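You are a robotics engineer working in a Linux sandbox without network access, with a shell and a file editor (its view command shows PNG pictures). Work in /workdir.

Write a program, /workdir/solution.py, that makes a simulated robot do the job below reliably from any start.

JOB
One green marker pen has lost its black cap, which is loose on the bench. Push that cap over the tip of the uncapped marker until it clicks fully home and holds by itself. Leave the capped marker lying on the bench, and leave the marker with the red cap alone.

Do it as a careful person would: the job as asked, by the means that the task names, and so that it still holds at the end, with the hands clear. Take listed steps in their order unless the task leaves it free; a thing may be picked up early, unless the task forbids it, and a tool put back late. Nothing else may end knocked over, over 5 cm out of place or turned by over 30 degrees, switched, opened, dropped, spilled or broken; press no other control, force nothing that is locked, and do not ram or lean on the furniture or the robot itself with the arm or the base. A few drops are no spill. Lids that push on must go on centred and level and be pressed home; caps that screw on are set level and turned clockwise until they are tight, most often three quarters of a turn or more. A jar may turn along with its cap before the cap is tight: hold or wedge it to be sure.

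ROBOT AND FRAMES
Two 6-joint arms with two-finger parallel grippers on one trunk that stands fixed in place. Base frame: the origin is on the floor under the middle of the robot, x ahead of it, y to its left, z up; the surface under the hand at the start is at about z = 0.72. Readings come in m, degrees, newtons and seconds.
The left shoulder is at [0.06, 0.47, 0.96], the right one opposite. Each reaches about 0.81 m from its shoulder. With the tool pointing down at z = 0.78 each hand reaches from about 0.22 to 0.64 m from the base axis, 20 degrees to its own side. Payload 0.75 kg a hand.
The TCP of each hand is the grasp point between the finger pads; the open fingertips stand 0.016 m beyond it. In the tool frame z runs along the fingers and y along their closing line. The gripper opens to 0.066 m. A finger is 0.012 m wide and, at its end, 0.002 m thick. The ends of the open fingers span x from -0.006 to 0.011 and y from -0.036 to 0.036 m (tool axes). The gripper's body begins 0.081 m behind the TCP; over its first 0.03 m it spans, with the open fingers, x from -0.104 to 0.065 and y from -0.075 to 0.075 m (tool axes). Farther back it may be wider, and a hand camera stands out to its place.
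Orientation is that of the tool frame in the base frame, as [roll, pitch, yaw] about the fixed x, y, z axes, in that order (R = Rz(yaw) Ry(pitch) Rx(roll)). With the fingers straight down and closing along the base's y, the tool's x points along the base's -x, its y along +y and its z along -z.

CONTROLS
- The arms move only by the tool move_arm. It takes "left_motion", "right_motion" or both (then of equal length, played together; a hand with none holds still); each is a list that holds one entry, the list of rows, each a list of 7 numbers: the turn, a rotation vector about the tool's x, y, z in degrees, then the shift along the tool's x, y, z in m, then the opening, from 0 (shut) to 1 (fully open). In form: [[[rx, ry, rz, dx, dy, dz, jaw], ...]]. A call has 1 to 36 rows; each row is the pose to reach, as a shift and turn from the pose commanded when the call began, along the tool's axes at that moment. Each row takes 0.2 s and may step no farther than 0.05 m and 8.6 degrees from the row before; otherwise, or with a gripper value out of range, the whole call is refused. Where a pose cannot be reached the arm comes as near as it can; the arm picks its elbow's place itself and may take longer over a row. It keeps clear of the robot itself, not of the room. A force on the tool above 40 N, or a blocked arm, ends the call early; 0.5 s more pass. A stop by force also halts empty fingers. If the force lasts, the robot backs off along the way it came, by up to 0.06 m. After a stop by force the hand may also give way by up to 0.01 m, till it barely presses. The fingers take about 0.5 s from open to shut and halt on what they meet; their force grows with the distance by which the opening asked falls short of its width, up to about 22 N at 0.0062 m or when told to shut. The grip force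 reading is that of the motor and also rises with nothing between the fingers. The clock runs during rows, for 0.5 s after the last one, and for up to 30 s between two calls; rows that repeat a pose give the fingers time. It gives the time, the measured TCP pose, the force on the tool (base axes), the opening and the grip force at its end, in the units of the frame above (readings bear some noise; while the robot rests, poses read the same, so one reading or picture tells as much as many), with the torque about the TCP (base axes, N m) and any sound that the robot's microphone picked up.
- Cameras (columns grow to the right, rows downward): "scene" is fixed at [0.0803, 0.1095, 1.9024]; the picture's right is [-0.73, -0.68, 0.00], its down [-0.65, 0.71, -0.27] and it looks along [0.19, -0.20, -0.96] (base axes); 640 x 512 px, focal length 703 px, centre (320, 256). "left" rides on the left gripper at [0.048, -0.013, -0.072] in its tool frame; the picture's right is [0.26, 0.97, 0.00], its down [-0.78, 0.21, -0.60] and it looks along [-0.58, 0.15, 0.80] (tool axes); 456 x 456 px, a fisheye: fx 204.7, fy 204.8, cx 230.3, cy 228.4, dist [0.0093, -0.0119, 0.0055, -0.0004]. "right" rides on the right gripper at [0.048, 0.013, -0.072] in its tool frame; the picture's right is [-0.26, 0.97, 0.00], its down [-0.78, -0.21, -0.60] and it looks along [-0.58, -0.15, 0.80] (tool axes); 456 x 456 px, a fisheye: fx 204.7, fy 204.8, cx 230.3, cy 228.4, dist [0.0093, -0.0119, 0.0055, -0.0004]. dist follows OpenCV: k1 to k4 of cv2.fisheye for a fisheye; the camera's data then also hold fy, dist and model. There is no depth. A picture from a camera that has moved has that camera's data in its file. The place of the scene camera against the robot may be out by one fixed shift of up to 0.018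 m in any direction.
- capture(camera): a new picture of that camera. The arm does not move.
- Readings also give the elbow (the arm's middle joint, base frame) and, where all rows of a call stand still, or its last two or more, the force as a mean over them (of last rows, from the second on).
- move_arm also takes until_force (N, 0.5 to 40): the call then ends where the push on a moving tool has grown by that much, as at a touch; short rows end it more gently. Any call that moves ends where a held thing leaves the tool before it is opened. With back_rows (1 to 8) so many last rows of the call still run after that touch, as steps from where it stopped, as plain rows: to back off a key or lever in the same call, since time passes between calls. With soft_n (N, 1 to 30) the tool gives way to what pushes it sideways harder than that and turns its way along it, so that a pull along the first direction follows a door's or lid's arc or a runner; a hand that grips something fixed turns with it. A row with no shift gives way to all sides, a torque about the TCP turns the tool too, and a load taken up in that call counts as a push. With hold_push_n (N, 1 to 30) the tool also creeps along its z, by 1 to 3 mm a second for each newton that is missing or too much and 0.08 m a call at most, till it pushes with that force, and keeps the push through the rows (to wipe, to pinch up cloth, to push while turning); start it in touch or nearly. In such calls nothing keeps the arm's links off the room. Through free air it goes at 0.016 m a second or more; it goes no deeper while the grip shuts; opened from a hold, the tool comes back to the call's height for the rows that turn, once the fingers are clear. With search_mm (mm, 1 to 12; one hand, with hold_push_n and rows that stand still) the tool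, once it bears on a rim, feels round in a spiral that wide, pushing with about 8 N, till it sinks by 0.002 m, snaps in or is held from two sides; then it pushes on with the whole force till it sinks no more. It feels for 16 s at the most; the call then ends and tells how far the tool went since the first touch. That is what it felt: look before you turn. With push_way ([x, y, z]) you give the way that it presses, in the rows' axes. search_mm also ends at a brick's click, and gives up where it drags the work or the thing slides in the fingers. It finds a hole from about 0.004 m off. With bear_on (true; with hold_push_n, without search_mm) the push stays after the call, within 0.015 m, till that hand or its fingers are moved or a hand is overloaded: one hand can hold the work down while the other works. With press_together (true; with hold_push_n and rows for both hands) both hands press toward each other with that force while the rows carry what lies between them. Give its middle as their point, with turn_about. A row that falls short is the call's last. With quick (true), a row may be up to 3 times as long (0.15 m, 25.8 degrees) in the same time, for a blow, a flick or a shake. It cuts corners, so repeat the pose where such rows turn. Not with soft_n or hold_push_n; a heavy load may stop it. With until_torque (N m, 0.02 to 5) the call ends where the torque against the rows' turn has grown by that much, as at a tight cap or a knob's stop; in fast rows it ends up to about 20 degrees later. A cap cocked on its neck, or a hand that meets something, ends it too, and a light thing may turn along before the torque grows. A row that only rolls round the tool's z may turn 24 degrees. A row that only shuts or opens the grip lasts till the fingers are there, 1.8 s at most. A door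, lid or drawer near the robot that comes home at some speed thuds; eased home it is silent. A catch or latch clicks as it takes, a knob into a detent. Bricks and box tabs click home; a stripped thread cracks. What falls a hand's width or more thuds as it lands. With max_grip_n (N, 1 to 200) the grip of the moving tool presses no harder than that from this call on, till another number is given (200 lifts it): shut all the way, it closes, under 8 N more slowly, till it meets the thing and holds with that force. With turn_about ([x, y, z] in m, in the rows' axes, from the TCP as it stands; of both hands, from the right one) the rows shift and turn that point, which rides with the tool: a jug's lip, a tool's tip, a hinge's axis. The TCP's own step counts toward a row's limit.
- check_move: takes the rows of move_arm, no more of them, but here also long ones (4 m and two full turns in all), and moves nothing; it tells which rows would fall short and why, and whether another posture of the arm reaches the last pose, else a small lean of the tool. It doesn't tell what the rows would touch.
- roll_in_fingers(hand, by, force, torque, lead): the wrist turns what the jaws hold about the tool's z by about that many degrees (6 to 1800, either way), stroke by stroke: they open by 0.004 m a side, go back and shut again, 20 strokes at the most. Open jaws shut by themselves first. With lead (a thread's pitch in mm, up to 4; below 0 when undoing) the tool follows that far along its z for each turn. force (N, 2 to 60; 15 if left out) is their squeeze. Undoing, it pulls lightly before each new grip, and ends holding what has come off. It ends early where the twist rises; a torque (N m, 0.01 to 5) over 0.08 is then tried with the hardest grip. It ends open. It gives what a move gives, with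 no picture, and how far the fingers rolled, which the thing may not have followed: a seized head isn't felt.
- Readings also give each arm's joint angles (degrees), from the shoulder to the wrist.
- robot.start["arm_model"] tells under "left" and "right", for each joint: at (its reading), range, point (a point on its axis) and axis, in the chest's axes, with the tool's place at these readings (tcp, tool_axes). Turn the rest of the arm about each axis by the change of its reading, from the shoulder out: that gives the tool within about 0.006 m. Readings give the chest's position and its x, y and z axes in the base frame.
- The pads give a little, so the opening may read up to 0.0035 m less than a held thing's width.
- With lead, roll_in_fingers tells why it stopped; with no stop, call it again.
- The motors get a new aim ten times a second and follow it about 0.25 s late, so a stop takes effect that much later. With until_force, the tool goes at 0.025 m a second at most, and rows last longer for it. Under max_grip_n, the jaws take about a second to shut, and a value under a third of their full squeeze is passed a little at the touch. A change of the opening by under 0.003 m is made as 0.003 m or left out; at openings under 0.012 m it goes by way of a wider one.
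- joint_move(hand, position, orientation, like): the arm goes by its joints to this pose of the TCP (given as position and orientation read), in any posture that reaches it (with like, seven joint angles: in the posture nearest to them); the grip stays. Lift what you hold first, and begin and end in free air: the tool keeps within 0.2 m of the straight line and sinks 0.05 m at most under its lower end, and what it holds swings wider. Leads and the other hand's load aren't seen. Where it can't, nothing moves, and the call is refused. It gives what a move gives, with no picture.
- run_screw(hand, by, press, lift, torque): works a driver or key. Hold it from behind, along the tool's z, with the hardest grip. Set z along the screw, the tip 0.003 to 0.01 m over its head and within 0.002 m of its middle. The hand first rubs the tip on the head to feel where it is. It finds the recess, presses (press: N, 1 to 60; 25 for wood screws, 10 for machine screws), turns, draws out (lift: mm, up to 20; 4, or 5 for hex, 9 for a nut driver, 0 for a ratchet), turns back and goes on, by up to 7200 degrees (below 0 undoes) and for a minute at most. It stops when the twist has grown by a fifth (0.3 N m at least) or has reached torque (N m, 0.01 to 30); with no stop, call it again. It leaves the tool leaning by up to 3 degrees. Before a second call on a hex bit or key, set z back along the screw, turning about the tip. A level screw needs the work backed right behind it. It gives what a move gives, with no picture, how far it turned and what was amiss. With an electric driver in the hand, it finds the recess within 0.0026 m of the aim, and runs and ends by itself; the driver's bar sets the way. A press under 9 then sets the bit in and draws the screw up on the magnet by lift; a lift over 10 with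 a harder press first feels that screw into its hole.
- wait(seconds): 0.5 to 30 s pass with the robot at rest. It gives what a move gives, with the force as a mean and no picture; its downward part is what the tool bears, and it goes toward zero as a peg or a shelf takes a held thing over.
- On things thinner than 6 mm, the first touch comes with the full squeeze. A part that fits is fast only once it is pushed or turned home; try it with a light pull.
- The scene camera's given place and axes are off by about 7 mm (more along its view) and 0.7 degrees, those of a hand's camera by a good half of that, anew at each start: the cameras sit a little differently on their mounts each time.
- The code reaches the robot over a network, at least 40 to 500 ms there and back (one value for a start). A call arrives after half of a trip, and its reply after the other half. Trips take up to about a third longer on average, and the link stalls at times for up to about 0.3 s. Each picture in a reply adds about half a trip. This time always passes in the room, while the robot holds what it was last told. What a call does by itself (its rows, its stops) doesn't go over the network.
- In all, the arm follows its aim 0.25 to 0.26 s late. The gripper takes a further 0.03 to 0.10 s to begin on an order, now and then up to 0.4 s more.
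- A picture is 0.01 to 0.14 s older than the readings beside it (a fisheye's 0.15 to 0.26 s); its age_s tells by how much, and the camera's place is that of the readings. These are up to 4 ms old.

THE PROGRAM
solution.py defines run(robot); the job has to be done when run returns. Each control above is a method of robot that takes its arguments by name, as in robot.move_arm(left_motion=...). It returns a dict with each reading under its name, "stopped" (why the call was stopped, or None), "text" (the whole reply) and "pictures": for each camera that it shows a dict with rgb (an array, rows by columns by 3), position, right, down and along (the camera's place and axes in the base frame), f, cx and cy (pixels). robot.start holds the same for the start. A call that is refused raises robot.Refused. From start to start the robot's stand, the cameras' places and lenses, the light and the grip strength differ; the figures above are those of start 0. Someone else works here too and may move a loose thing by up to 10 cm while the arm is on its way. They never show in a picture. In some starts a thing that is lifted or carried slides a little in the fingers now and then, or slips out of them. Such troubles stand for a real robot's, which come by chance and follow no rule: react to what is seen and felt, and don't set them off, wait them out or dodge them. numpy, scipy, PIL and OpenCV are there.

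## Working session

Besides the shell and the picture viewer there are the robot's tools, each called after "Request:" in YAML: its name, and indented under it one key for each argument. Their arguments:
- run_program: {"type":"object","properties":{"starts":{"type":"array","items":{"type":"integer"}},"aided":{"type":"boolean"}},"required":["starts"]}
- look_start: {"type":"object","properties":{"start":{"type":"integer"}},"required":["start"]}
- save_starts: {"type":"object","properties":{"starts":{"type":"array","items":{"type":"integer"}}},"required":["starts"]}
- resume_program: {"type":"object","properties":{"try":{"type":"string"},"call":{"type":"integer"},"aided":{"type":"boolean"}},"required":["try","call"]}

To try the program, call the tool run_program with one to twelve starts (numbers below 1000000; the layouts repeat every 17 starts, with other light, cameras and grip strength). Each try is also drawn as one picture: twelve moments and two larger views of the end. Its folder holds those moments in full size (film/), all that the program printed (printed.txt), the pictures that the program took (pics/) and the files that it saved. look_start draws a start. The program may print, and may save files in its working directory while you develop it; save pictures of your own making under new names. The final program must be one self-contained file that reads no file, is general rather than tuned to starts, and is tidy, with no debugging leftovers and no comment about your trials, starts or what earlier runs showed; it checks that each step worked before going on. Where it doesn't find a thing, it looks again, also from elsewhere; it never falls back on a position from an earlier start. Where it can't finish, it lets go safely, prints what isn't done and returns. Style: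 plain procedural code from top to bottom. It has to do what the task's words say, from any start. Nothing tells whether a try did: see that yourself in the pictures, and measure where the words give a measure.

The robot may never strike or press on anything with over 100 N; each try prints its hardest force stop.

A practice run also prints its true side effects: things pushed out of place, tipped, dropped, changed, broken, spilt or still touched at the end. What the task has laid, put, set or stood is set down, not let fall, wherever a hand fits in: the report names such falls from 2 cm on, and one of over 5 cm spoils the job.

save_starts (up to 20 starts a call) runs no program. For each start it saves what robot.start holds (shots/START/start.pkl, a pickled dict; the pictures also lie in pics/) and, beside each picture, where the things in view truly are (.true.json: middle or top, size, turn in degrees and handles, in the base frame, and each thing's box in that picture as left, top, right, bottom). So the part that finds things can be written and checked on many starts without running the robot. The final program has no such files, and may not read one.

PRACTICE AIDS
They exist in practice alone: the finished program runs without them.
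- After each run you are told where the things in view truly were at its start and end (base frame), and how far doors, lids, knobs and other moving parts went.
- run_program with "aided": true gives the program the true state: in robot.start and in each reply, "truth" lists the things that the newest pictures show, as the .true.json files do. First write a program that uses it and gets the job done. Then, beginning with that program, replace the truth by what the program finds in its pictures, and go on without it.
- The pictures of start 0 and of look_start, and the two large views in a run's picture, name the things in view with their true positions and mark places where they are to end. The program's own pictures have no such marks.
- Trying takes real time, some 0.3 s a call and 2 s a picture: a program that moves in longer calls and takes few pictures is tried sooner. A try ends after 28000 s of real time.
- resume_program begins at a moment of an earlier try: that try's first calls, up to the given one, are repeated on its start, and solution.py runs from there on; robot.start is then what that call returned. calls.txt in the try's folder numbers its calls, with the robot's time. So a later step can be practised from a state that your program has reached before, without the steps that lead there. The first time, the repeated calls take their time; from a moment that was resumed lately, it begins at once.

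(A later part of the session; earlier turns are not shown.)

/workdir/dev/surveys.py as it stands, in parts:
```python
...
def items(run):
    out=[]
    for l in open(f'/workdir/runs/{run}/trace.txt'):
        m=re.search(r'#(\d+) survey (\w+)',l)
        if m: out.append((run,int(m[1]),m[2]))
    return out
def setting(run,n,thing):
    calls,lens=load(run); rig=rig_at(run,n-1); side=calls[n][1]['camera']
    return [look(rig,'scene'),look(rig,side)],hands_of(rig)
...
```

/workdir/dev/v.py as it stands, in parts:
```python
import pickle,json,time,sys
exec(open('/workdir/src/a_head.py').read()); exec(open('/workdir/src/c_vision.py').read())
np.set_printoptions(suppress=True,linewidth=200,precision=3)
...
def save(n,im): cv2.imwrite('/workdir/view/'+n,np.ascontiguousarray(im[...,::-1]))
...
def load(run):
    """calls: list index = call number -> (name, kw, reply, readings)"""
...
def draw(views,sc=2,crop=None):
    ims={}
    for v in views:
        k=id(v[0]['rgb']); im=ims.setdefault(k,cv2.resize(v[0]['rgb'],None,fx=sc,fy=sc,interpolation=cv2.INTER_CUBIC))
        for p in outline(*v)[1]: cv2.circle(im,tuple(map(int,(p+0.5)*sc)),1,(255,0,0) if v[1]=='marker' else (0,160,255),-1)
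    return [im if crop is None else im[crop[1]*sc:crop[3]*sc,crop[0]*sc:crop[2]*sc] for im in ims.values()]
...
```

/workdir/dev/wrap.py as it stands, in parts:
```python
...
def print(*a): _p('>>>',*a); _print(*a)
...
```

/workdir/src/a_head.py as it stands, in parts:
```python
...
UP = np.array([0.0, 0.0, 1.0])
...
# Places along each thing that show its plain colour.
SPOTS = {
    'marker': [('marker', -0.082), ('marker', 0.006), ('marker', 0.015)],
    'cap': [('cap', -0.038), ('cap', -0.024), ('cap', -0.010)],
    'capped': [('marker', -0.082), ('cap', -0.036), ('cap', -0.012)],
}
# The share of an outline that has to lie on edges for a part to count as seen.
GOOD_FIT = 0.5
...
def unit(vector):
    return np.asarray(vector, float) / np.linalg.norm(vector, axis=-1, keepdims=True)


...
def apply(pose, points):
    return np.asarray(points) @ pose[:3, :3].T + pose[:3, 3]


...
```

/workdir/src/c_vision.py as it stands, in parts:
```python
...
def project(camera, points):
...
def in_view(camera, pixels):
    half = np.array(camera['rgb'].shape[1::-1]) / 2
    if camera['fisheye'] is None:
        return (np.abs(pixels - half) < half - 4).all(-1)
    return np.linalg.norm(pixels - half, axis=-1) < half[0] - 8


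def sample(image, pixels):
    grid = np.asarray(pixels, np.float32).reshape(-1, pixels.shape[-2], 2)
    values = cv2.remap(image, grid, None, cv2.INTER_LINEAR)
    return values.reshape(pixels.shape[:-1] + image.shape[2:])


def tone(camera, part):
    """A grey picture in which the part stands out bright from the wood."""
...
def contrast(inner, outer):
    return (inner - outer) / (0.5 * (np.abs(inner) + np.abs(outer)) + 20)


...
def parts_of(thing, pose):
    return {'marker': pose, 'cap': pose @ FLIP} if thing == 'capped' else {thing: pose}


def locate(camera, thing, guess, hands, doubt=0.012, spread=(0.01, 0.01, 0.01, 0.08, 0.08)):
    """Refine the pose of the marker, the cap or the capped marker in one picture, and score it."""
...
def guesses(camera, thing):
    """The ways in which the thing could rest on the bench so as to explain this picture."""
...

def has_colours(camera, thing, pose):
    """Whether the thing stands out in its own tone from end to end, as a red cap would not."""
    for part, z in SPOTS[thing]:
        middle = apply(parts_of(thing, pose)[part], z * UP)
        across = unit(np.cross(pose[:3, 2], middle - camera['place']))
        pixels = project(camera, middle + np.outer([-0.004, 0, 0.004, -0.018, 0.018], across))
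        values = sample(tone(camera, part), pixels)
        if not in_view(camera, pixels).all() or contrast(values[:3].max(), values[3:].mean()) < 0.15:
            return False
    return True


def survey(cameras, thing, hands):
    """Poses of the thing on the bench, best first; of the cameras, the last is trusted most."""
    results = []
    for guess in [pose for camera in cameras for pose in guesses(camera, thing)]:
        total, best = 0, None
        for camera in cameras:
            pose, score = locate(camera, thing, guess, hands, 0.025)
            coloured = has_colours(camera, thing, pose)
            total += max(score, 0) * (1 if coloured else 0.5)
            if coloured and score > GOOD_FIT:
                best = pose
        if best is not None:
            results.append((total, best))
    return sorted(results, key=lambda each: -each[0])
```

View /workdir/view/c4.png

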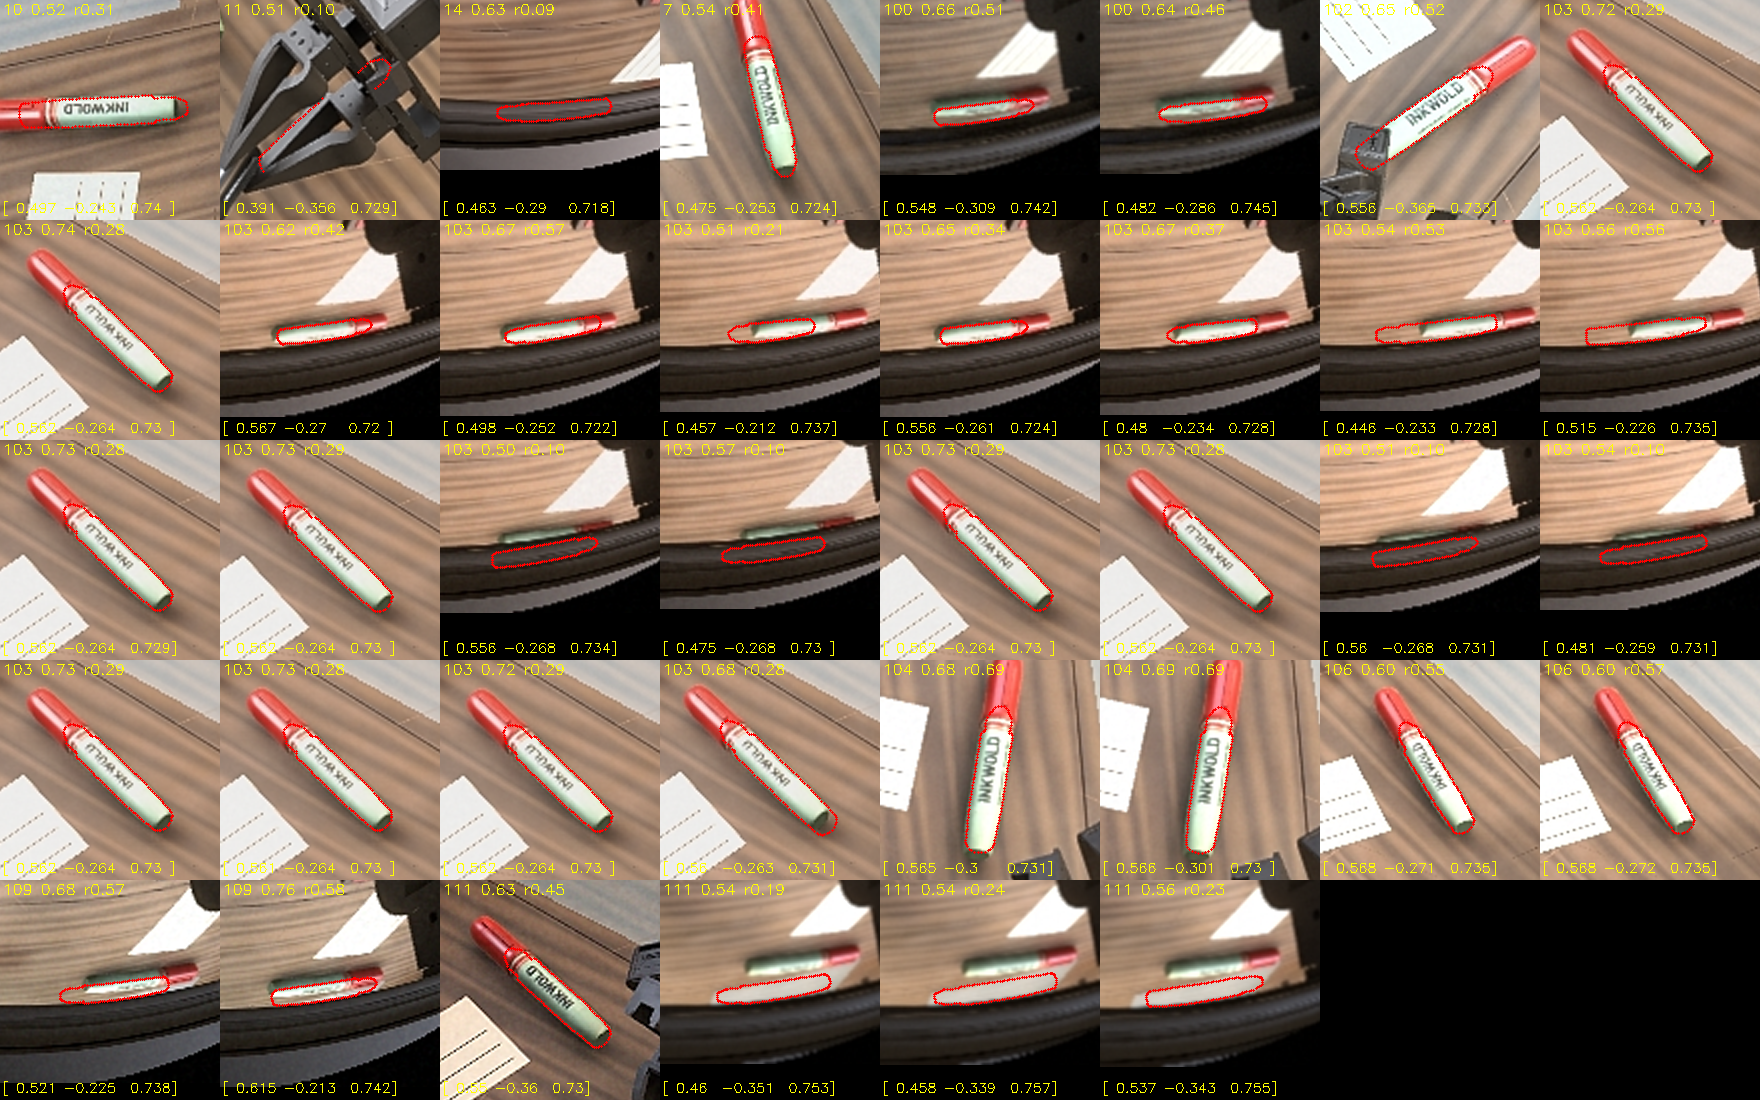

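```bash
cd /workdir && cp -r src dev/src_v1 && python - <<'E'
p='src/c_vision.py'; s=open(p).read()
a=s.index('def has_colours'); 
s=s[:a]+'''def has_colours(camera, thing, pose):
    """Whether the thing stands out in its own tone from end to end."""
    for part, z in SPOTS[thing]:
        middle = apply(parts_of(thing, pose)[part], z * UP)
        across = unit(np.cross(pose[:3, 2], middle - camera['place']))
        pixels = project(camera, middle + np.outer([-0.004, 0, 0.004, -0.018, 0.018], across))
        values = sample(tone(camera, part), pixels)
        if not in_view(camera, pixels).all() or contrast(values[:3].max(), values[3:].mean()) < 0.15:
            return False
    return True


def has_red_cap(camera, pose):
    """Whether there is a patch of strong red on a marker at this pose or at either end of it."""
    across = unit(np.cross(pose[:3, 2], pose[:3, 3] - camera['place']))
    axis = apply(pose, np.outer(np.arange(-0.12, 0.05, 0.005), UP))
    pixels = project(camera, axis[:, None] + np.outer([-0.006, 0, 0.006], across))
    red, green, blue = sample(camera['rgb'].astype(np.float32), pixels).T
    return np.sum(contrast(red, green) - contrast(green, blue) > 0.25) >= 6


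def survey(cameras, thing, hands):
    """Poses of the thing on the bench, best first, from the scene camera and a hand camera."""
    results = []
    for guess in [pose for camera in cameras for pose in guesses(camera, thing)]:
        total, best = 0, None
        for camera, weight in zip(cameras, (1, 2)):
            if camera['fisheye'] is not None and np.linalg.norm(guess[:3, 3] - camera['place']) > 0.38:
                continue
            pose, score = locate(camera, thing, guess, hands, 0.025)
            coloured = has_colours(camera, thing, pose) and (thing == 'cap' or not has_red_cap(camera, pose))
            total += weight * max(score, 0) * (1 if coloured else 0.5)
            if coloured and score > GOOD_FIT:
                best = pose
        if best is not None:
            results.append((total, best))
    return sorted(results, key=lambda each: -each[0])

'''
open(p,'w').write(s)
E
cat > /tmp/c3.py <<'E'
exec(open('dev/surveys.py').read().split("if __name__")[0])
from multiprocessing import Pool
def f(it):
    cv2.setNumThreads(1)
    cams,H=setting(*it); o=[]
    for g in [p for c in cams for p in guesses(c,'marker')]:
        for k,c in enumerate(cams):
            if k and np.linalg.norm(g[:3,3]-c['place'])>0.38: continue
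            pose,s=locate(c,'marker',g,H,0.025)
            if s>0.45:
                across = unit(np.cross(pose[:3, 2], pose[:3, 3] - c['place']))
                axis = apply(pose, np.outer(np.arange(-0.12, 0.05, 0.005), UP))
                pixels = project(c, axis[:, None] + np.outer([-0.006, 0, 0.006], across))
                red, green, blue = sample(c['rgb'].astype(np.float32), pixels).T
                m=np.sort((contrast(red, green) - contrast(green, blue)).ravel())[::-1]
                o.append((pose[0,3]>0.46 and pose[1,3]<-0.2,k,round(s,2),round(float(m[5]),2)))
    return o
its=[i for d in sorted(glob.glob('runs/01[56]*')) for i in items(os.path.basename(d)) if i[2]=='marker']
with Pool() as p: R=np.array([x for o in p.map(f,its) for x in o],float)
for far in (0,1):
  for k in (0,1):
    m=R[(R[:,0]==far)&(R[:,1]==k)]
    if len(m): print('red marker' if far else 'bare',k,len(m),'redness pct',np.percentile(m[:,3],[0,5,25,50,75,95,100]),'score',np.percentile(m[:,2],[0,50,100]))
E
time python /tmp/c3.py; time python dev/surveys.py marker 015 016 | cut -c1-120
```

```text
bare 0 113 redness pct [0.   0.01 0.03 0.05 0.07 0.1  0.12] score [0.45 0.66 0.96]
bare 1 169 redness pct [0.   0.02 0.03 0.05 0.06 0.08 0.09] score [0.46 0.7  0.95]
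red marker 0 73 redness pct [0.06  0.366 0.69  0.76  0.8   0.848 0.89 ] score [0.48 0.63 0.79]
015_start1 21 marker 2.52 [0.368 0.194 0.727] [0.2 1.  0.1] flip 0.81 far 0.00  2.8s
015_start1 24 marker 1.98 [0.369 0.192 0.731] [0.2 1.  0. ] flip 0.63 far 0.00  1.9s
015_start10 21 marker 1.70 [0.368 0.182 0.737] [0.  1.  0.1] flip 0.76 far 0.00  1.6s
015_start10 24 marker 2.69 [0.361 0.182 0.724] [ 0.1  1.  -0. ] flip 0.69 far 0.00  1.9s
015_start11 21 marker 2.53 [0.355 0.14  0.738] [0. 1. 0.] flip 0.76 far 0.00  2.4s
015_start11 24 marker 1.28 [0.35  0.154 0.732] [ 0.1  1.  -0.1] flip 0.90 far 0.40 [ 0.391 -0.356] 1.6s
015_start12 21 marker 1.70 [0.361 0.124 0.718] [ 0.1  1.  -0. ] flip 0.98 far 0.00  2.0s
015_start12 24 marker 1.54 [0.355 0.141 0.729] [ 0.1  1.  -0. ] flip 0.81 far 0.00  1.8s
015_start13 23 marker 2.26 [0.365 0.138 0.738] [0.1 1.  0.1] flip 0.82 far 0.00  1.8s
015_start13 26 marker 1.96 [0.361 0.137 0.728] [0.1 1.  0. ] flip 0.72 far 0.00  1.9s
015_start14 21 marker 2.44 [0.362 0.147 0.739] [0.  1.  0.1] flip 0.79 far 0.00  2.2s
015_start14 24 marker 2.10 [0.361 0.147 0.73 ] [ 0.1  1.  -0. ] flip 0.61 far 0.00  1.9s
015_start15 23 marker 2.63 [0.361 0.137 0.739] [0.1 1.  0.1] flip 0.77 far 0.00  1.7s
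015_start15 26 marker 2.17 [0.363 0.137 0.729] [0.2 1.  0. ] flip 0.69 far 0.00  2.0s
015_start2 21 marker 1.97 [0.361 0.135 0.739] [0.1 1.  0. ] flip 0.94 far 0.00  1.5s
015_start2 24 marker 1.54 [0.354 0.14  0.727] [ 0.1  1.  -0. ] flip 0.82 far 0.00  1.4s
015_start7 21 marker 2.43 [0.357 0.191 0.733] [0. 1. 0.] flip 0.74 far 0.00  1.6s
015_start7 24 marker 2.05 [0.353 0.196 0.729] [ 0.  1. -0.] flip 0.75 far 0.00  1.6s
015_start9 23 marker 2.34 [0.364 0.071 0.716] [ 0.2  1.  -0.1] flip 0.83 far 0.00  2.4s
015_start9 26 marker 1.97 [0.36  0.093 0.726] [ 0.1  1.  -0. ] flip 0.62 far 0.00  2.0s
016_start100 21 marker 2.57 [0.36  0.138 0.736] [0.1 1.  0.1] flip 0.80 far 0.00  1.8s
016_start100 24 marker 1.80 [0.363 0.137 0.73 ] [0.2 1.  0. ] flip 0.71 far 0.00  2.2s
016_start100 29 marker 2.50 [0.36 0.14 0.74] [0.1 1.  0.1] flip 0.81 far 0.00  1.7s
016_start100 32 marker 1.81 [0.363 0.137 0.73 ] [0.2 1.  0. ] flip 0.65 far 0.00  2.1s
016_start101 22 marker 2.37 [0.354 0.129 0.742] [0.1 1.  0. ] flip 0.82 far 0.00  2.3s
016_start101 25 marker 1.99 [0.35  0.139 0.721] [ 0.1  1.  -0. ] flip 0.77 far 0.00  1.8s
016_start102 22 marker 2.79 [0.37  0.082 0.728] [0.1 1.  0.1] flip 0.80 far 0.00  2.5s
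016_start102 25 marker 2.73 [0.365 0.082 0.728] [0.2 1.  0. ] flip 0.68 far 0.00  1.6s
016_start103 24 marker 2.39 [0.366 0.193 0.73 ] [0.2 1.  0.1] flip 0.77 far 0.00  1.7s
016_start103 27 marker 2.08 [0.369 0.193 0.731] [0.2 1.  0. ] flip 0.63 far 0.00  2.1s
016_start103 32 marker 2.39 [0.366 0.193 0.73 ] [0.2 1.  0.1] flip 0.80 far 0.00  1.7s
016_start103 35 marker 1.86 [0.368 0.193 0.731] [0.2 1.  0. ] flip 0.70 far 0.00  1.7s
016_start103 40 marker 2.43 [0.366 0.193 0.729] [0.1 1.  0.1] flip 0.78 far 0.00  1.7s
016_start103 43 marker 1.98 [0.369 0.193 0.731] [0.2 1.  0. ] flip 0.64 far 0.00  1.5s
016_start103 48 marker 2.36 [0.366 0.193 0.729] [0.2 1.  0.1] flip 0.79 far 0.00  1.7s
016_start103 51 marker 1.99 [0.368 0.193 0.731] [0.2 1.  0. ] flip 0.66 far 0.00  1.7s
016_start103 56 marker 2.39 [0.366 0.193 0.731] [0.2 1.  0.1] flip 0.79 far 0.00  2.2s
016_start103 59 marker 2.04 [0.368 0.193 0.732] [0.2 1.  0. ] flip 0.61 far 0.00  1.6s
016_start104 21 marker 2.52 [0.367 0.132 0.722] [ 0.1  1.  -0. ] flip 0.79 far 0.00  2.5s
016_start104 24 marker 2.02 [0.356 0.141 0.727] [ 0.1  1.  -0. ] flip 0.60 far 0.00  1.7s
016_start105 22 marker 2.72 [0.367 0.088 0.723] [0.1 1.  0. ] flip 0.75 far 0.00  2.3s
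016_start105 25 marker 2.11 [0.365 0.095 0.73 ] [0.1 1.  0. ] flip 0.65 far 0.00  2.6s
016_start106 21 marker 2.69 [0.363 0.178 0.733] [ 0.1  1.  -0. ] flip 0.71 far 0.00  1.8s
016_start106 24 marker 2.57 [0.357 0.183 0.725] [ 0.2  1.  -0. ] flip 0.69 far 0.00  2.3s
016_start107 22 marker 2.02 [0.351 0.132 0.737] [0.2 1.  0.1] flip 0.77 far 0.00  1.8s
016_start107 25 marker 1.67 [0.358 0.136 0.727] [0.2 1.  0. ] flip 0.66 far 0.00  1.7s
016_start108 22 marker 2.40 [0.382 0.085 0.739] [-0.  1.  0.] flip 0.65 far 0.00  1.8s
016_start108 25 marker 2.21 [0.359 0.082 0.729] [0. 1. 0.] flip 0.74 far 0.00  1.8s
016_start109 23 marker 2.35 [0.361 0.191 0.727] [ 0.  1. -0.] flip 0.63 far 0.00  2.2s
016_start109 26 marker 2.06 [0.354 0.195 0.728] [ 0.  1. -0.] flip 0.62 far 0.00  1.8s
016_start110 25 marker 2.70 [0.367 0.146 0.722] [0.2 1.  0.1] flip 0.71 far 0.00  2.5s
016_start110 28 marker 1.71 [0.372 0.142 0.734] [0.2 1.  0.1] flip 0.00 far 0.00  1.6s
016_start111 23 marker 2.47 [0.357 0.081 0.728] [ 0.1  1.  -0. ] flip 0.86 far 0.00  1.7s
016_start111 26 marker 1.74 [0.359 0.094 0.728] [ 0.2  1.  -0. ] flip 0.71 far 0.00  2.2s
real	0m57.777s
user	1m44.908s
sys	0m4.737s

real	0m54.415s
user	1m41.653s
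sys	0m4.931s
```

```bash
cd /workdir && cat > /tmp/c5.py <<'E'
exec(open('dev/surveys.py').read().split("if __name__")[0])
from multiprocessing import Pool
def nib(camera,pose,zs):
    across = unit(np.cross(pose[:3, 2], pose[:3, 3] - camera['place']))
    axis = apply(pose, np.outer(zs, UP))
    px = project(camera, axis[:, None] + np.outer([-0.001,0,0.001,-0.005, 0.005], across))
    v = sample(tone(camera,'cap'), px).mean(0)
    return contrast(v[:3].max(), v[3:].max()),contrast(v[:3].max(), v[3:].mean())
def f(it):
    cv2.setNumThreads(1)
    cams,H=setting(*it); o=[]; ims=[]
    for g in [p for c in cams for p in guesses(c,'marker')]:
        if g[1,3]<-0.03 or g[0,3]>0.42: continue
        for k,c in enumerate(cams):
            pose,s=locate(c,'marker',g,H,0.025)
            if s>0.45 and abs(pose[1,2])>0.9:
                o.append((pose[1,2]>0,k,s,*nib(c,pose,[0.026,0.028])))
                if k and it[0] in ('015_start11','015_start12','015_start2'):
                    im=draw(LAST['after'],2)[0]; m=(project(c,apply(pose,-0.03*UP))*2).astype(int)
                    im=cv2.copyMakeBorder(im,160,160,160,160,0)[m[1]:m[1]+320,m[0]:m[0]+320].copy()
                    cv2.putText(im,'%s %d %.2f n%.2f %.2f'%(it[0][9:],it[1],*o[-1][2:]),(2,14),0,0.5,(255,255,0),1); ims.append(im)
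    return o,ims
its=[i for d in sorted(glob.glob('runs/01[56]*')) for i in items(os.path.basename(d)) if i[2]=='marker']
with Pool() as p: A=p.map(f,its)
R=np.array([x for o in A for x in o[0]],float); I=[x for o in A for x in o[1]]
for t in (1,0):
  for k in (0,1):
    m=R[(R[:,0]==t)&(R[:,1]==k)]
    if len(m): print('true' if t else 'flip',k,len(m),np.percentile(m[:,3],[0,5,25,50,75,95,100]),np.percentile(m[:,4],[0,5,25,50,75,95,100]))
I+=[0*I[0]]*(-len(I)%6)
save('c5.png',np.vstack([np.hstack(I[i:i+6]) for i in range(0,len(I),6)]))
E
python /tmp/c5.py
```

```text
true 0 55 [-0.353 -0.119  0.318  0.438  0.625  0.672  0.694] [-0.119  0.016  0.382  0.519  0.661  0.733  0.74 ]
true 1 85 [-0.297 -0.089  0.299  0.463  0.532  0.63   0.803] [-0.166  0.284  0.427  0.564  0.602  0.672  0.859]
flip 0 54 [-0.242 -0.068 -0.02  -0.004  0.008  0.022  0.033] [-0.082 -0.009  0.002  0.013  0.023  0.074  0.151]
flip 1 84 [-0.14  -0.069 -0.04  -0.027 -0.015  0.012  0.029] [-0.064 -0.017  0.006  0.015  0.025  0.036  0.055]
```

View /workdir/view/c5.png

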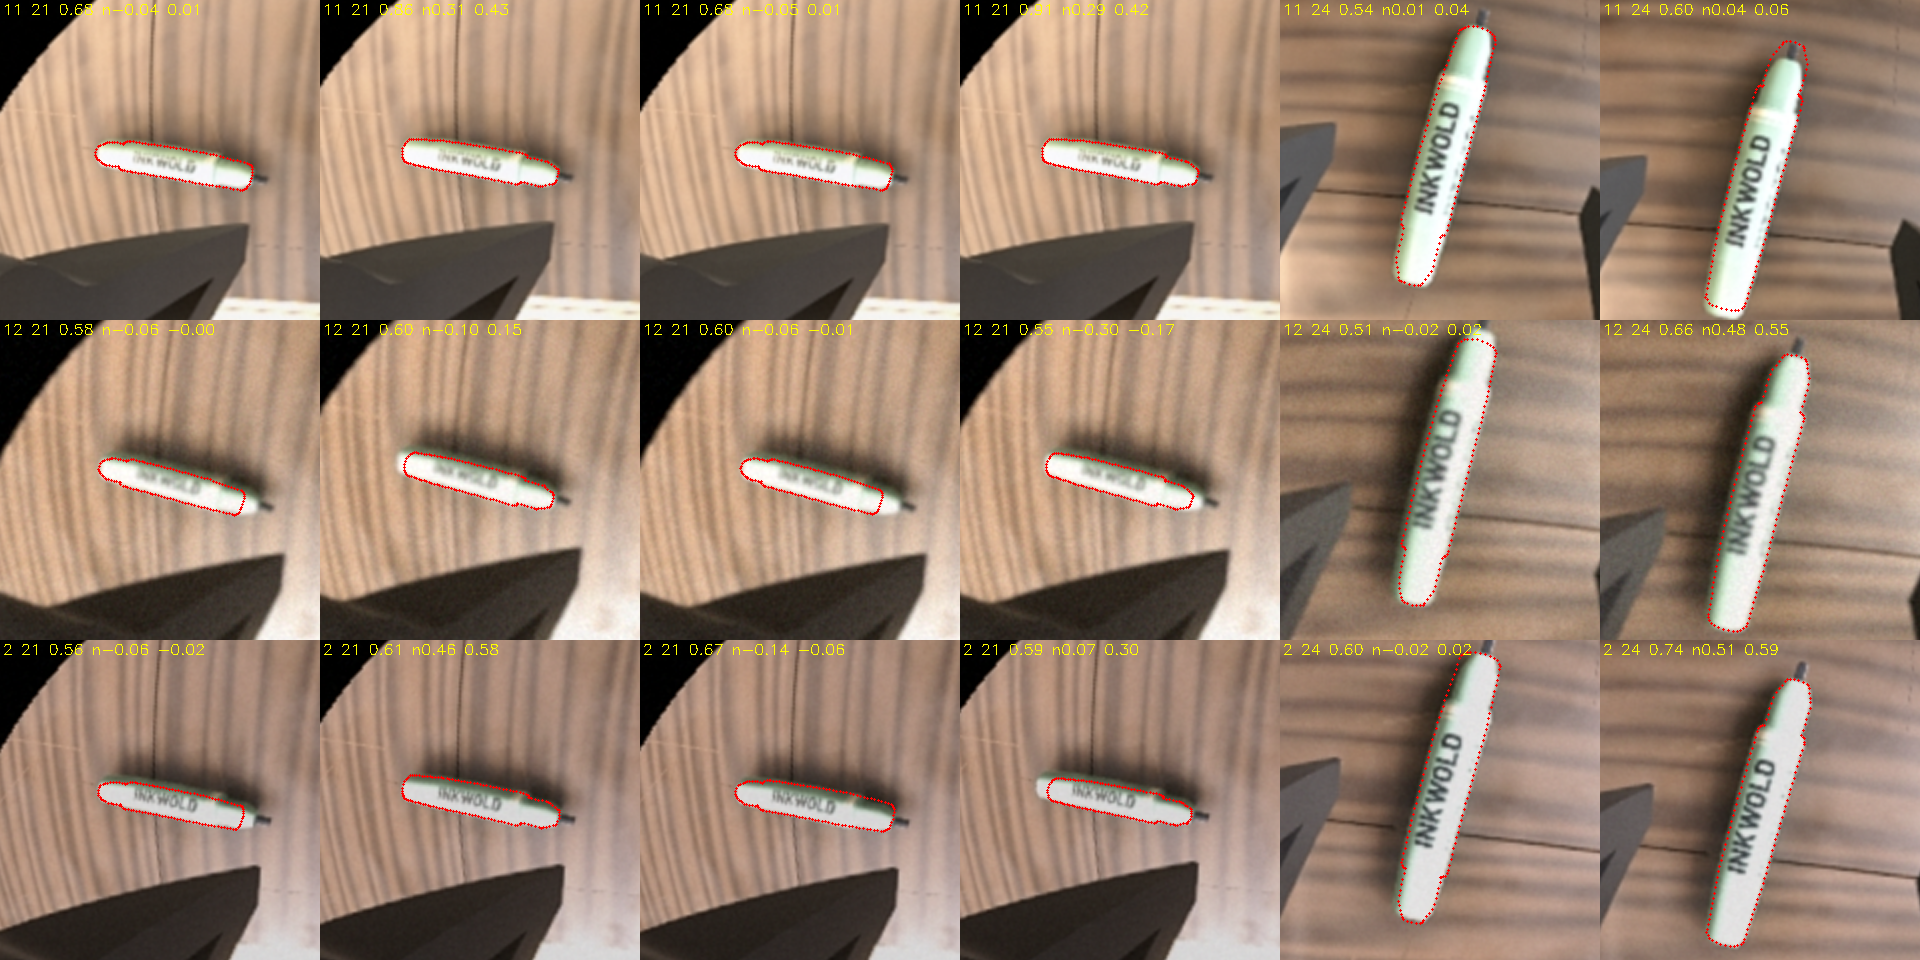

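```bash
cd /workdir && python - <<'E'
p='src/c_vision.py'; s=open(p).read()
a=s.index('def has_colours'); 
s=s[:a]+'''def strip(camera, pose, places, offsets):
    """Pixels at these places along a part's axis, each with these offsets across the line of sight."""
    across = unit(np.cross(pose[:3, 2], pose[:3, 3] - camera['place']))
    return project(camera, apply(pose, np.outer(places, UP))[:, None] + np.outer(offsets, across))


def has_colours(camera, thing, pose):
    """Whether the thing stands out in its own tone from end to end, with no red cap at either end."""
    for part, places in SPOTS[thing].items():
        pixels = strip(camera, parts_of(thing, pose)[part], places, [-0.004, 0, 0.004, -0.018, 0.018])
        values = sample(tone(camera, part), pixels)
        if not in_view(camera, pixels).all() or min(contrast(values[:, :3].max(1), values[:, 3:].mean(1))) < 0.15:
            return False
    pixels = strip(camera, pose, np.arange(-0.12, 0.05, 0.005), [-0.006, 0, 0.006])
    red, green, blue = sample(camera['rgb'].astype(np.float32), pixels).T
    return thing == 'cap' or np.sum(contrast(red, green) - contrast(green, blue) > 0.25) < 6


def nib_contrast(camera, pose):
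    """How clearly a thin dark nib shows at the front of a marker at this pose."""
    pixels = strip(camera, pose, np.arange(0.018, 0.037, 0.002), [-0.001, 0, 0.001, -0.005, 0.005])
    values = sample(tone(camera, 'cap'), pixels)
    return np.clip(max(contrast(values[:, :3].max(1), values[:, 3:].max(1))), 0, 0.4)


def survey(cameras, thing, hands):
    """Poses of the thing on the bench, best first, from the scene camera and a hand camera."""
    results = []
    for guess in [pose for camera in cameras for pose in guesses(camera, thing)]:
        total, best = 0, None
        for camera, weight, sight in zip(cameras, (1, 2), (np.inf, 0.38)):
            if np.linalg.norm(guess[:3, 3] - camera['place']) > sight:
                continue
            pose, score = locate(camera, thing, guess, hands, 0.025)
            if score > GOOD_FIT and has_colours(camera, thing, pose):
                total += weight * (score + (nib_contrast(camera, pose) if thing == 'marker' else 0))
                best = pose
            else:
                total += weight * max(score, 0) / 2
        if best is not None:
            results.append((total, best))
    return sorted(results, key=lambda each: -each[0])

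'''
open(p,'w').write(s)
p='src/a_head.py'; s=open(p).read()
a=s.index("SPOTS = {"); b=s.index("# The share of")
s=s[:a]+'''SPOTS = {
    'marker': {'marker': [-0.082, 0.006, 0.015]},
    'cap': {'cap': [-0.038, -0.024, -0.010]},
    'capped': {'marker': [-0.082], 'cap': [-0.036, -0.012]},
}
'''+s[b:]
open(p,'w').write(s)
E
python dev/surveys.py marker,cap,capped 015 016 > /tmp/sv.txt; for t in marker cap capped; do grep -c " $t " /tmp/sv.txt; grep " $t " /tmp/sv.txt | grep NONE; grep " $t " /tmp/sv.txt | sed -E 's/.*flip/& /' | awk '{for(i=1;i<=NF;i++) if($i=="flip") print $(i+1),$0}' | sort -r | head -3;  grep " $t " /tmp/sv.txt | awk '{for(i=1;i<=NF;i++) if($i=="far") print $(i+1),$0}' | sort -r | head -3; grep " $t " /tmp/sv.txt | sort -k4,4n | head -3; done
```

```text
54
0.89 015_start12 21 marker 1.88 [0.361 0.124 0.718] [ 0.1  1.  -0. ] flip  0.89 far 0.00  1.6s
0.68 015_start9 23 marker 2.86 [0.364 0.071 0.716] [ 0.2  1.  -0.1] flip  0.68 far 0.00  1.6s
0.64 016_start111 23 marker 3.36 [0.357 0.081 0.728] [ 0.1  1.  -0. ] flip  0.64 far 0.00  1.5s
0.29 015_start11 24 marker 2.08 [0.35  0.154 0.732] [ 0.1  1.  -0.1] flip 0.59 far 0.29 [ 0.391 -0.356] 1.4s
0.00 016_start111 26 marker 2.49 [0.359 0.094 0.728] [ 0.2  1.  -0. ] flip 0.48 far 0.00  1.4s
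0.00 016_start111 23 marker 3.36 [0.357 0.081 0.728] [ 0.1  1.  -0. ] flip 0.64 far 0.00  1.5s
015_start12 21 marker 1.88 [0.361 0.124 0.718] [ 0.1  1.  -0. ] flip 0.89 far 0.00  1.6s
015_start11 24 marker 2.08 [0.35  0.154 0.732] [ 0.1  1.  -0.1] flip 0.59 far 0.29 [ 0.391 -0.356] 1.4s
015_start12 24 marker 2.23 [0.355 0.141 0.729] [ 0.1  1.  -0. ] flip 0.51 far 0.00  1.5s
44
0.58 015_start9 9 cap 2.42 [ 0.351 -0.185  0.721] [ 0. -0. -1.] flip  0.58 far 0.29 [ 0.472 -0.242] 2.6s
0.37 015_start10 6 cap 2.63 [ 0.352 -0.077  0.733] [ 0.   0.1 -1. ] flip  0.37 far 0.00  2.2s
0.00 016_start111 9 cap 2.46 [ 0.352 -0.183  0.721] [ 0. -0. -1.] flip  0.00 far 0.00  2.5s
0.39 015_start12 9 cap 2.45 [ 0.347 -0.134  0.724] [ 0.  0. -1.] flip 0.00 far 0.39 [0.324 0.059] 2.3s
0.38 016_start102 6 cap 2.23 [ 0.345 -0.172  0.739] [ 0.   0.1 -1. ] flip 0.00 far 0.38 [ 0.467 -0.142] 2.4s
0.29 015_start9 9 cap 2.42 [ 0.351 -0.185  0.721] [ 0. -0. -1.] flip 0.58 far 0.29 [ 0.472 -0.242] 2.6s
015_start14 9 cap 1.73 [ 0.357 -0.129  0.731] [ 0.   0.1 -1. ] flip 0.00 far 0.00  2.3s
016_start102 9 cap 2.00 [ 0.355 -0.176  0.726] [ 0.  0. -1.] flip 0.00 far 0.00  2.4s
016_start109 6 cap 2.04 [ 0.342 -0.101  0.729] [ 0.  0. -1.] flip 0.00 far 0.00  2.6s
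22
0.00 016_start111 88 capped 1.37 [0.362 0.093 0.727] [ 0.2  1.  -0.1] flip  0.00 far 0.00  1.7s
0.00 016_start110 89 capped 1.48 [0.376 0.142 0.734] [ 0.2  1.  -0. ] flip  0.00 far 0.00  1.7s
0.00 016_start109 80 capped 1.46 [0.36  0.194 0.729] [ 0.   1.  -0.1] flip  0.00 far 0.00  1.7s
0.00 016_start111 88 capped 1.37 [0.362 0.093 0.727] [ 0.2  1.  -0.1] flip 0.00 far 0.00  1.7s
0.00 016_start110 89 capped 1.48 [0.376 0.142 0.734] [ 0.2  1.  -0. ] flip 0.00 far 0.00  1.7s
0.00 016_start109 80 capped 1.46 [0.36  0.194 0.729] [ 0.   1.  -0.1] flip 0.00 far 0.00  1.7s
015_start12 77 capped 1.13 [0.356 0.142 0.731] [0.2 1.  0. ] flip 0.00 far 0.00  1.8s
015_start11 78 capped 1.27 [0.354 0.147 0.726] [ 0.1  1.  -0.1] flip 0.00 far 0.00  1.9s
015_start2 83 capped 1.37 [0.355 0.142 0.727] [ 0.1  1.  -0.1] flip 0.00 far 0.00  1.6s
```

```bash
cd /workdir && grep -E "push|snap" runs/016_start104/trace.txt; python - <<'E'
import pickle
L=[x for x in pickle.load(open('/workdir/runs/016_start104/log.pkl','rb')) if x[0]!='note']
for i,(n,kw,r) in enumerate(L):
    if 'hold_push_n' in kw: print(i,kw['hold_push_n'],kw['push_way'],r['right_position'],L[i-1][2]['right_position']); 
    if kw.get('hold_push_n')==14: way=kw['push_way']
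open('/workdir/solution.py','w').write('''
import numpy as np
def run(robot):
    way=np.array(%r); p=np.array(robot.start['right_position'])-robot.start['left_position']
    for f,n in ((4,8),(-6,4),(6,14),(-6,4),(7.5,14),(-6,4)):
        r=robot.move_arm(right_motion=[[[0]*7]*n],hold_push_n=abs(f),push_way=(way*np.sign(f)).tolist())
        print(f,np.round(1e3*(np.array(r['right_position'])-r['left_position']-p),1),r.get('heard'),r['stopped'])
'''%way)
E
```

```text
 73.8 #60 ['heard: snap']
 73.8 #60 push 14 depth -4.4
 75.2 #61 push -6 depth -4.5
60 14 [0.5148604328530865, -0.05843332886155353, 0.8552802352214683] [0.3344, -0.0283, 0.7892] [0.3326, -0.0366, 0.7935]
61 6 [-0.531586181008989, 0.06701044276991615, -0.8443492954459418] [0.3331, -0.0316, 0.7898] [0.3344, -0.0283, 0.7892]
```

Request:
resume_program:
  try: "016_start104"
  call: 59

```text
start 104: the program ran to its end; ended at 84 s after 6 calls; force stops 0; side effects: marker was pushed out of place; marker is still touched; marker/cap is still touched; picture: runs/017_start104/film.png
truly, at the start (base frame, m): black-ink marker pen middle [0.359, 0.111, 0.73], turned -53.0 degrees; marker cap middle [0.35, -0.13, 0.744], turned -90.0 degrees; contents card middle [0.505, 0.18, 0.72], turned -86.0 degrees; rubber stamp middle [0.515, 0.05, 0.759], turned -82.0 degrees; red-ink marker pen middle [0.535, -0.302, 0.73], turned 168.0 degrees; contents card middle [0.56, -0.2, 0.72], turned -104.0 degrees; ink pad middle [0.525, -0.06, 0.726], turned -90.0 degrees; label roll middle [0.63, 0.25, 0.771], turned -90.0 degrees; marker cap middle [0.587, -0.313, 0.731], turned 168.0 degrees; ink pad lid middle [0.597, -0.06, 0.732], turned to 170.0 degrees (shut 0.0, open 175.0); first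 bench drawer middle [0.416, 0.117, 0.589], slid to 0.0 (shut 0.0, open 0.32); polythene sleeve middle [0.56, -0.45, 0.72], its own corners [[0.461, -0.385, 0.72], [0.469, -0.525, 0.72], [0.658, -0.515, 0.72], [0.651, -0.375, 0.72]], 100% lying open; second bench drawer middle [0.416, -0.32, 0.589], slid to 0.0 (shut 0.0, open 0.32); print button middle [0.738, 0.125, 0.808], slid to -0.0 (shut 0.0, open 0.003); printer switch middle [0.74, 0.218, 0.809], turned to -10.0 degrees (shut -10.0, open 10.0); label printer middle [0.819, 0.17, 0.762], turned -90.0 degrees
truly, at the end (base frame, m): black-ink marker pen middle [0.31, 0.024, 0.77], turned 41.0 degrees; marker cap middle [0.331, -0.023, 0.782], turned -167.0 degrees; ink pad middle [0.525, -0.06, 0.726], turned -90.0 degrees; rubber stamp middle [0.515, 0.05, 0.759], turned -82.0 degrees; first bench drawer middle [0.416, 0.117, 0.589], slid to 0.0 (shut 0.0, open 0.32); contents card middle [0.505, 0.18, 0.72], turned -86.0 degrees; ink pad lid middle [0.597, -0.06, 0.732], turned to 170.0 degrees (shut 0.0, open 175.0); contents card middle [0.56, -0.2, 0.72], turned -104.0 degrees; red-ink marker pen middle [0.535, -0.302, 0.73], turned 168.0 degrees; second bench drawer middle [0.416, -0.32, 0.589], slid to 0.0 (shut 0.0, open 0.32); marker cap middle [0.587, -0.313, 0.731], turned 168.0 degrees; label roll middle [0.63, 0.25, 0.771], turned -90.0 degrees; print button middle [0.738, 0.125, 0.808], slid to -0.0 (shut 0.0, open 0.003)
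truly, parts that move: ink pad lid turns from 0 (shut) to 175 (open) degrees: 170 at the start, 170 to 170 on the way, 170 at the end; first bench drawer slides from 0 (shut) to 320 (open) mm: 0 at the start, 0 to 0 on the way, 0 at the end; second bench drawer slides from 0 (shut) to 320 (open) mm: 0 at the start, 0 to 0 on the way, 0 at the end; print button slides from 0 (shut) to 3 (open) mm: -0 at the start, -0 to -0 on the way, -0 at the end; printer switch turns from -10 (shut) to 10 (open) degrees: -10 at the start, -10 to -10 on the way, -10 at the end
4 [ 0.   1.  -0.3] None None
-6 [ 0.6  0.6 -0.1] None None
6 [ 0.1  1.1 -0.6] None None
-6 [ 0.6  1.  -0.5] None None
7.5 [-0.4  1.7 -1.2] snap None
-6 [ 0.3  2.  -1.5] None None
```

```bash
cd /workdir && sed -i 's/for f,n in .*/for f,n in ((4,8),(-6,4),(-6,4),(-6,6),(4,12),(-8,4),(-8,4),(4,12),(-9.5,4),(14,12),(-8,10),(-9.5,10)):/' solution.py && cat solution.py
```

```text
import numpy as np
def run(robot):
    way=np.array([0.5148604328530865, -0.05843332886155353, 0.8552802352214683]); p=np.array(robot.start['right_position'])-robot.start['left_position']
    for f,n in ((4,8),(-6,4),(-6,4),(-6,6),(4,12),(-8,4),(-8,4),(4,12),(-9.5,4),(14,12),(-8,10),(-9.5,10)):
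        r=robot.move_arm(right_motion=[[[0]*7]*n],hold_push_n=abs(f),push_way=(way*np.sign(f)).tolist())
        print(f,np.round(1e3*(np.array(r['right_position'])-r['left_position']-p),1),r.get('heard'),r['stopped'])
```

Request:
resume_program:
  try: "016_start104"
  call: 59

```text
start 104: the program ran to its end; ended at 97 s after 12 calls; force stops 0; side effects: marker/cap tipped; marker was pushed out of place; marker is still touched; marker/cap is still touched; picture: runs/018_start104/film.png
truly, at the start (base frame, m): black-ink marker pen middle [0.359, 0.111, 0.73], turned -53.0 degrees; marker cap middle [0.35, -0.13, 0.744], turned -90.0 degrees; contents card middle [0.505, 0.18, 0.72], turned -86.0 degrees; rubber stamp middle [0.515, 0.05, 0.759], turned -82.0 degrees; red-ink marker pen middle [0.535, -0.302, 0.73], turned 168.0 degrees; contents card middle [0.56, -0.2, 0.72], turned -104.0 degrees; ink pad middle [0.525, -0.06, 0.726], turned -90.0 degrees; label roll middle [0.63, 0.25, 0.771], turned -90.0 degrees; marker cap middle [0.587, -0.313, 0.731], turned 168.0 degrees; ink pad lid middle [0.597, -0.06, 0.732], turned to 170.0 degrees (shut 0.0, open 175.0); first bench drawer middle [0.416, 0.117, 0.589], slid to 0.0 (shut 0.0, open 0.32); polythene sleeve middle [0.56, -0.45, 0.72], its own corners [[0.461, -0.385, 0.72], [0.469, -0.525, 0.72], [0.658, -0.515, 0.72], [0.651, -0.375, 0.72]], 100% lying open; second bench drawer middle [0.416, -0.32, 0.589], slid to 0.0 (shut 0.0, open 0.32); print button middle [0.738, 0.125, 0.808], slid to -0.0 (shut 0.0, open 0.003); printer switch middle [0.74, 0.218, 0.809], turned to -10.0 degrees (shut -10.0, open 10.0); label printer middle [0.819, 0.17, 0.762], turned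 -90.0 degrees
truly, at the end (base frame, m): black-ink marker pen middle [0.308, 0.02, 0.772], turned 40.0 degrees; marker cap middle [0.331, -0.032, 0.784], turned -166.0 degrees; ink pad middle [0.525, -0.06, 0.726], turned -90.0 degrees; rubber stamp middle [0.515, 0.05, 0.759], turned -82.0 degrees; first bench drawer middle [0.416, 0.117, 0.589], slid to 0.0 (shut 0.0, open 0.32); contents card middle [0.505, 0.18, 0.72], turned -86.0 degrees; ink pad lid middle [0.597, -0.06, 0.732], turned to 170.0 degrees (shut 0.0, open 175.0); contents card middle [0.56, -0.2, 0.72], turned -104.0 degrees; red-ink marker pen middle [0.535, -0.302, 0.73], turned 168.0 degrees; second bench drawer middle [0.416, -0.32, 0.589], slid to 0.0 (shut 0.0, open 0.32); marker cap middle [0.587, -0.313, 0.731], turned 168.0 degrees; label roll middle [0.63, 0.25, 0.771], turned -90.0 degrees
truly, parts that move: ink pad lid turns from 0 (shut) to 175 (open) degrees: 170 at the start, 170 to 170 on the way, 170 at the end; first bench drawer slides from 0 (shut) to 320 (open) mm: 0 at the start, 0 to 0 on the way, 0 at the end; second bench drawer slides from 0 (shut) to 320 (open) mm: 0 at the start, 0 to 0 on the way, 0 at the end; print button slides from 0 (shut) to 3 (open) mm: -0 at the start, -0 to -0 on the way, -0 at the end; printer switch turns from -10 (shut) to 10 (open) degrees: -10 at the start, -10 to -10 on the way, -10 at the end
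4 [ 0.   1.  -0.3] None None
-6 [ 0.6  0.6 -0.1] None None
-6 [ 2.4 -3.1 -0.2] None None
-6 [ 3.5 -6.3  0.3] None None
4 [-0.4  0.7 -1. ] None None
-8 [ 0.8 -0.9 -0.9] None None
-8 [ 2.4 -4.4 -0.4] None None
4 [-0.   0.7 -1. ] None None
-9.5 [ 0.8 -1.5 -1. ] None None
14 [-0.7  1.9 -2.2] snap None
-8 [ 1.1  1.6 -2. ] None None
-9.5 [ 2.9 -3.1 -1. ] pop None
```

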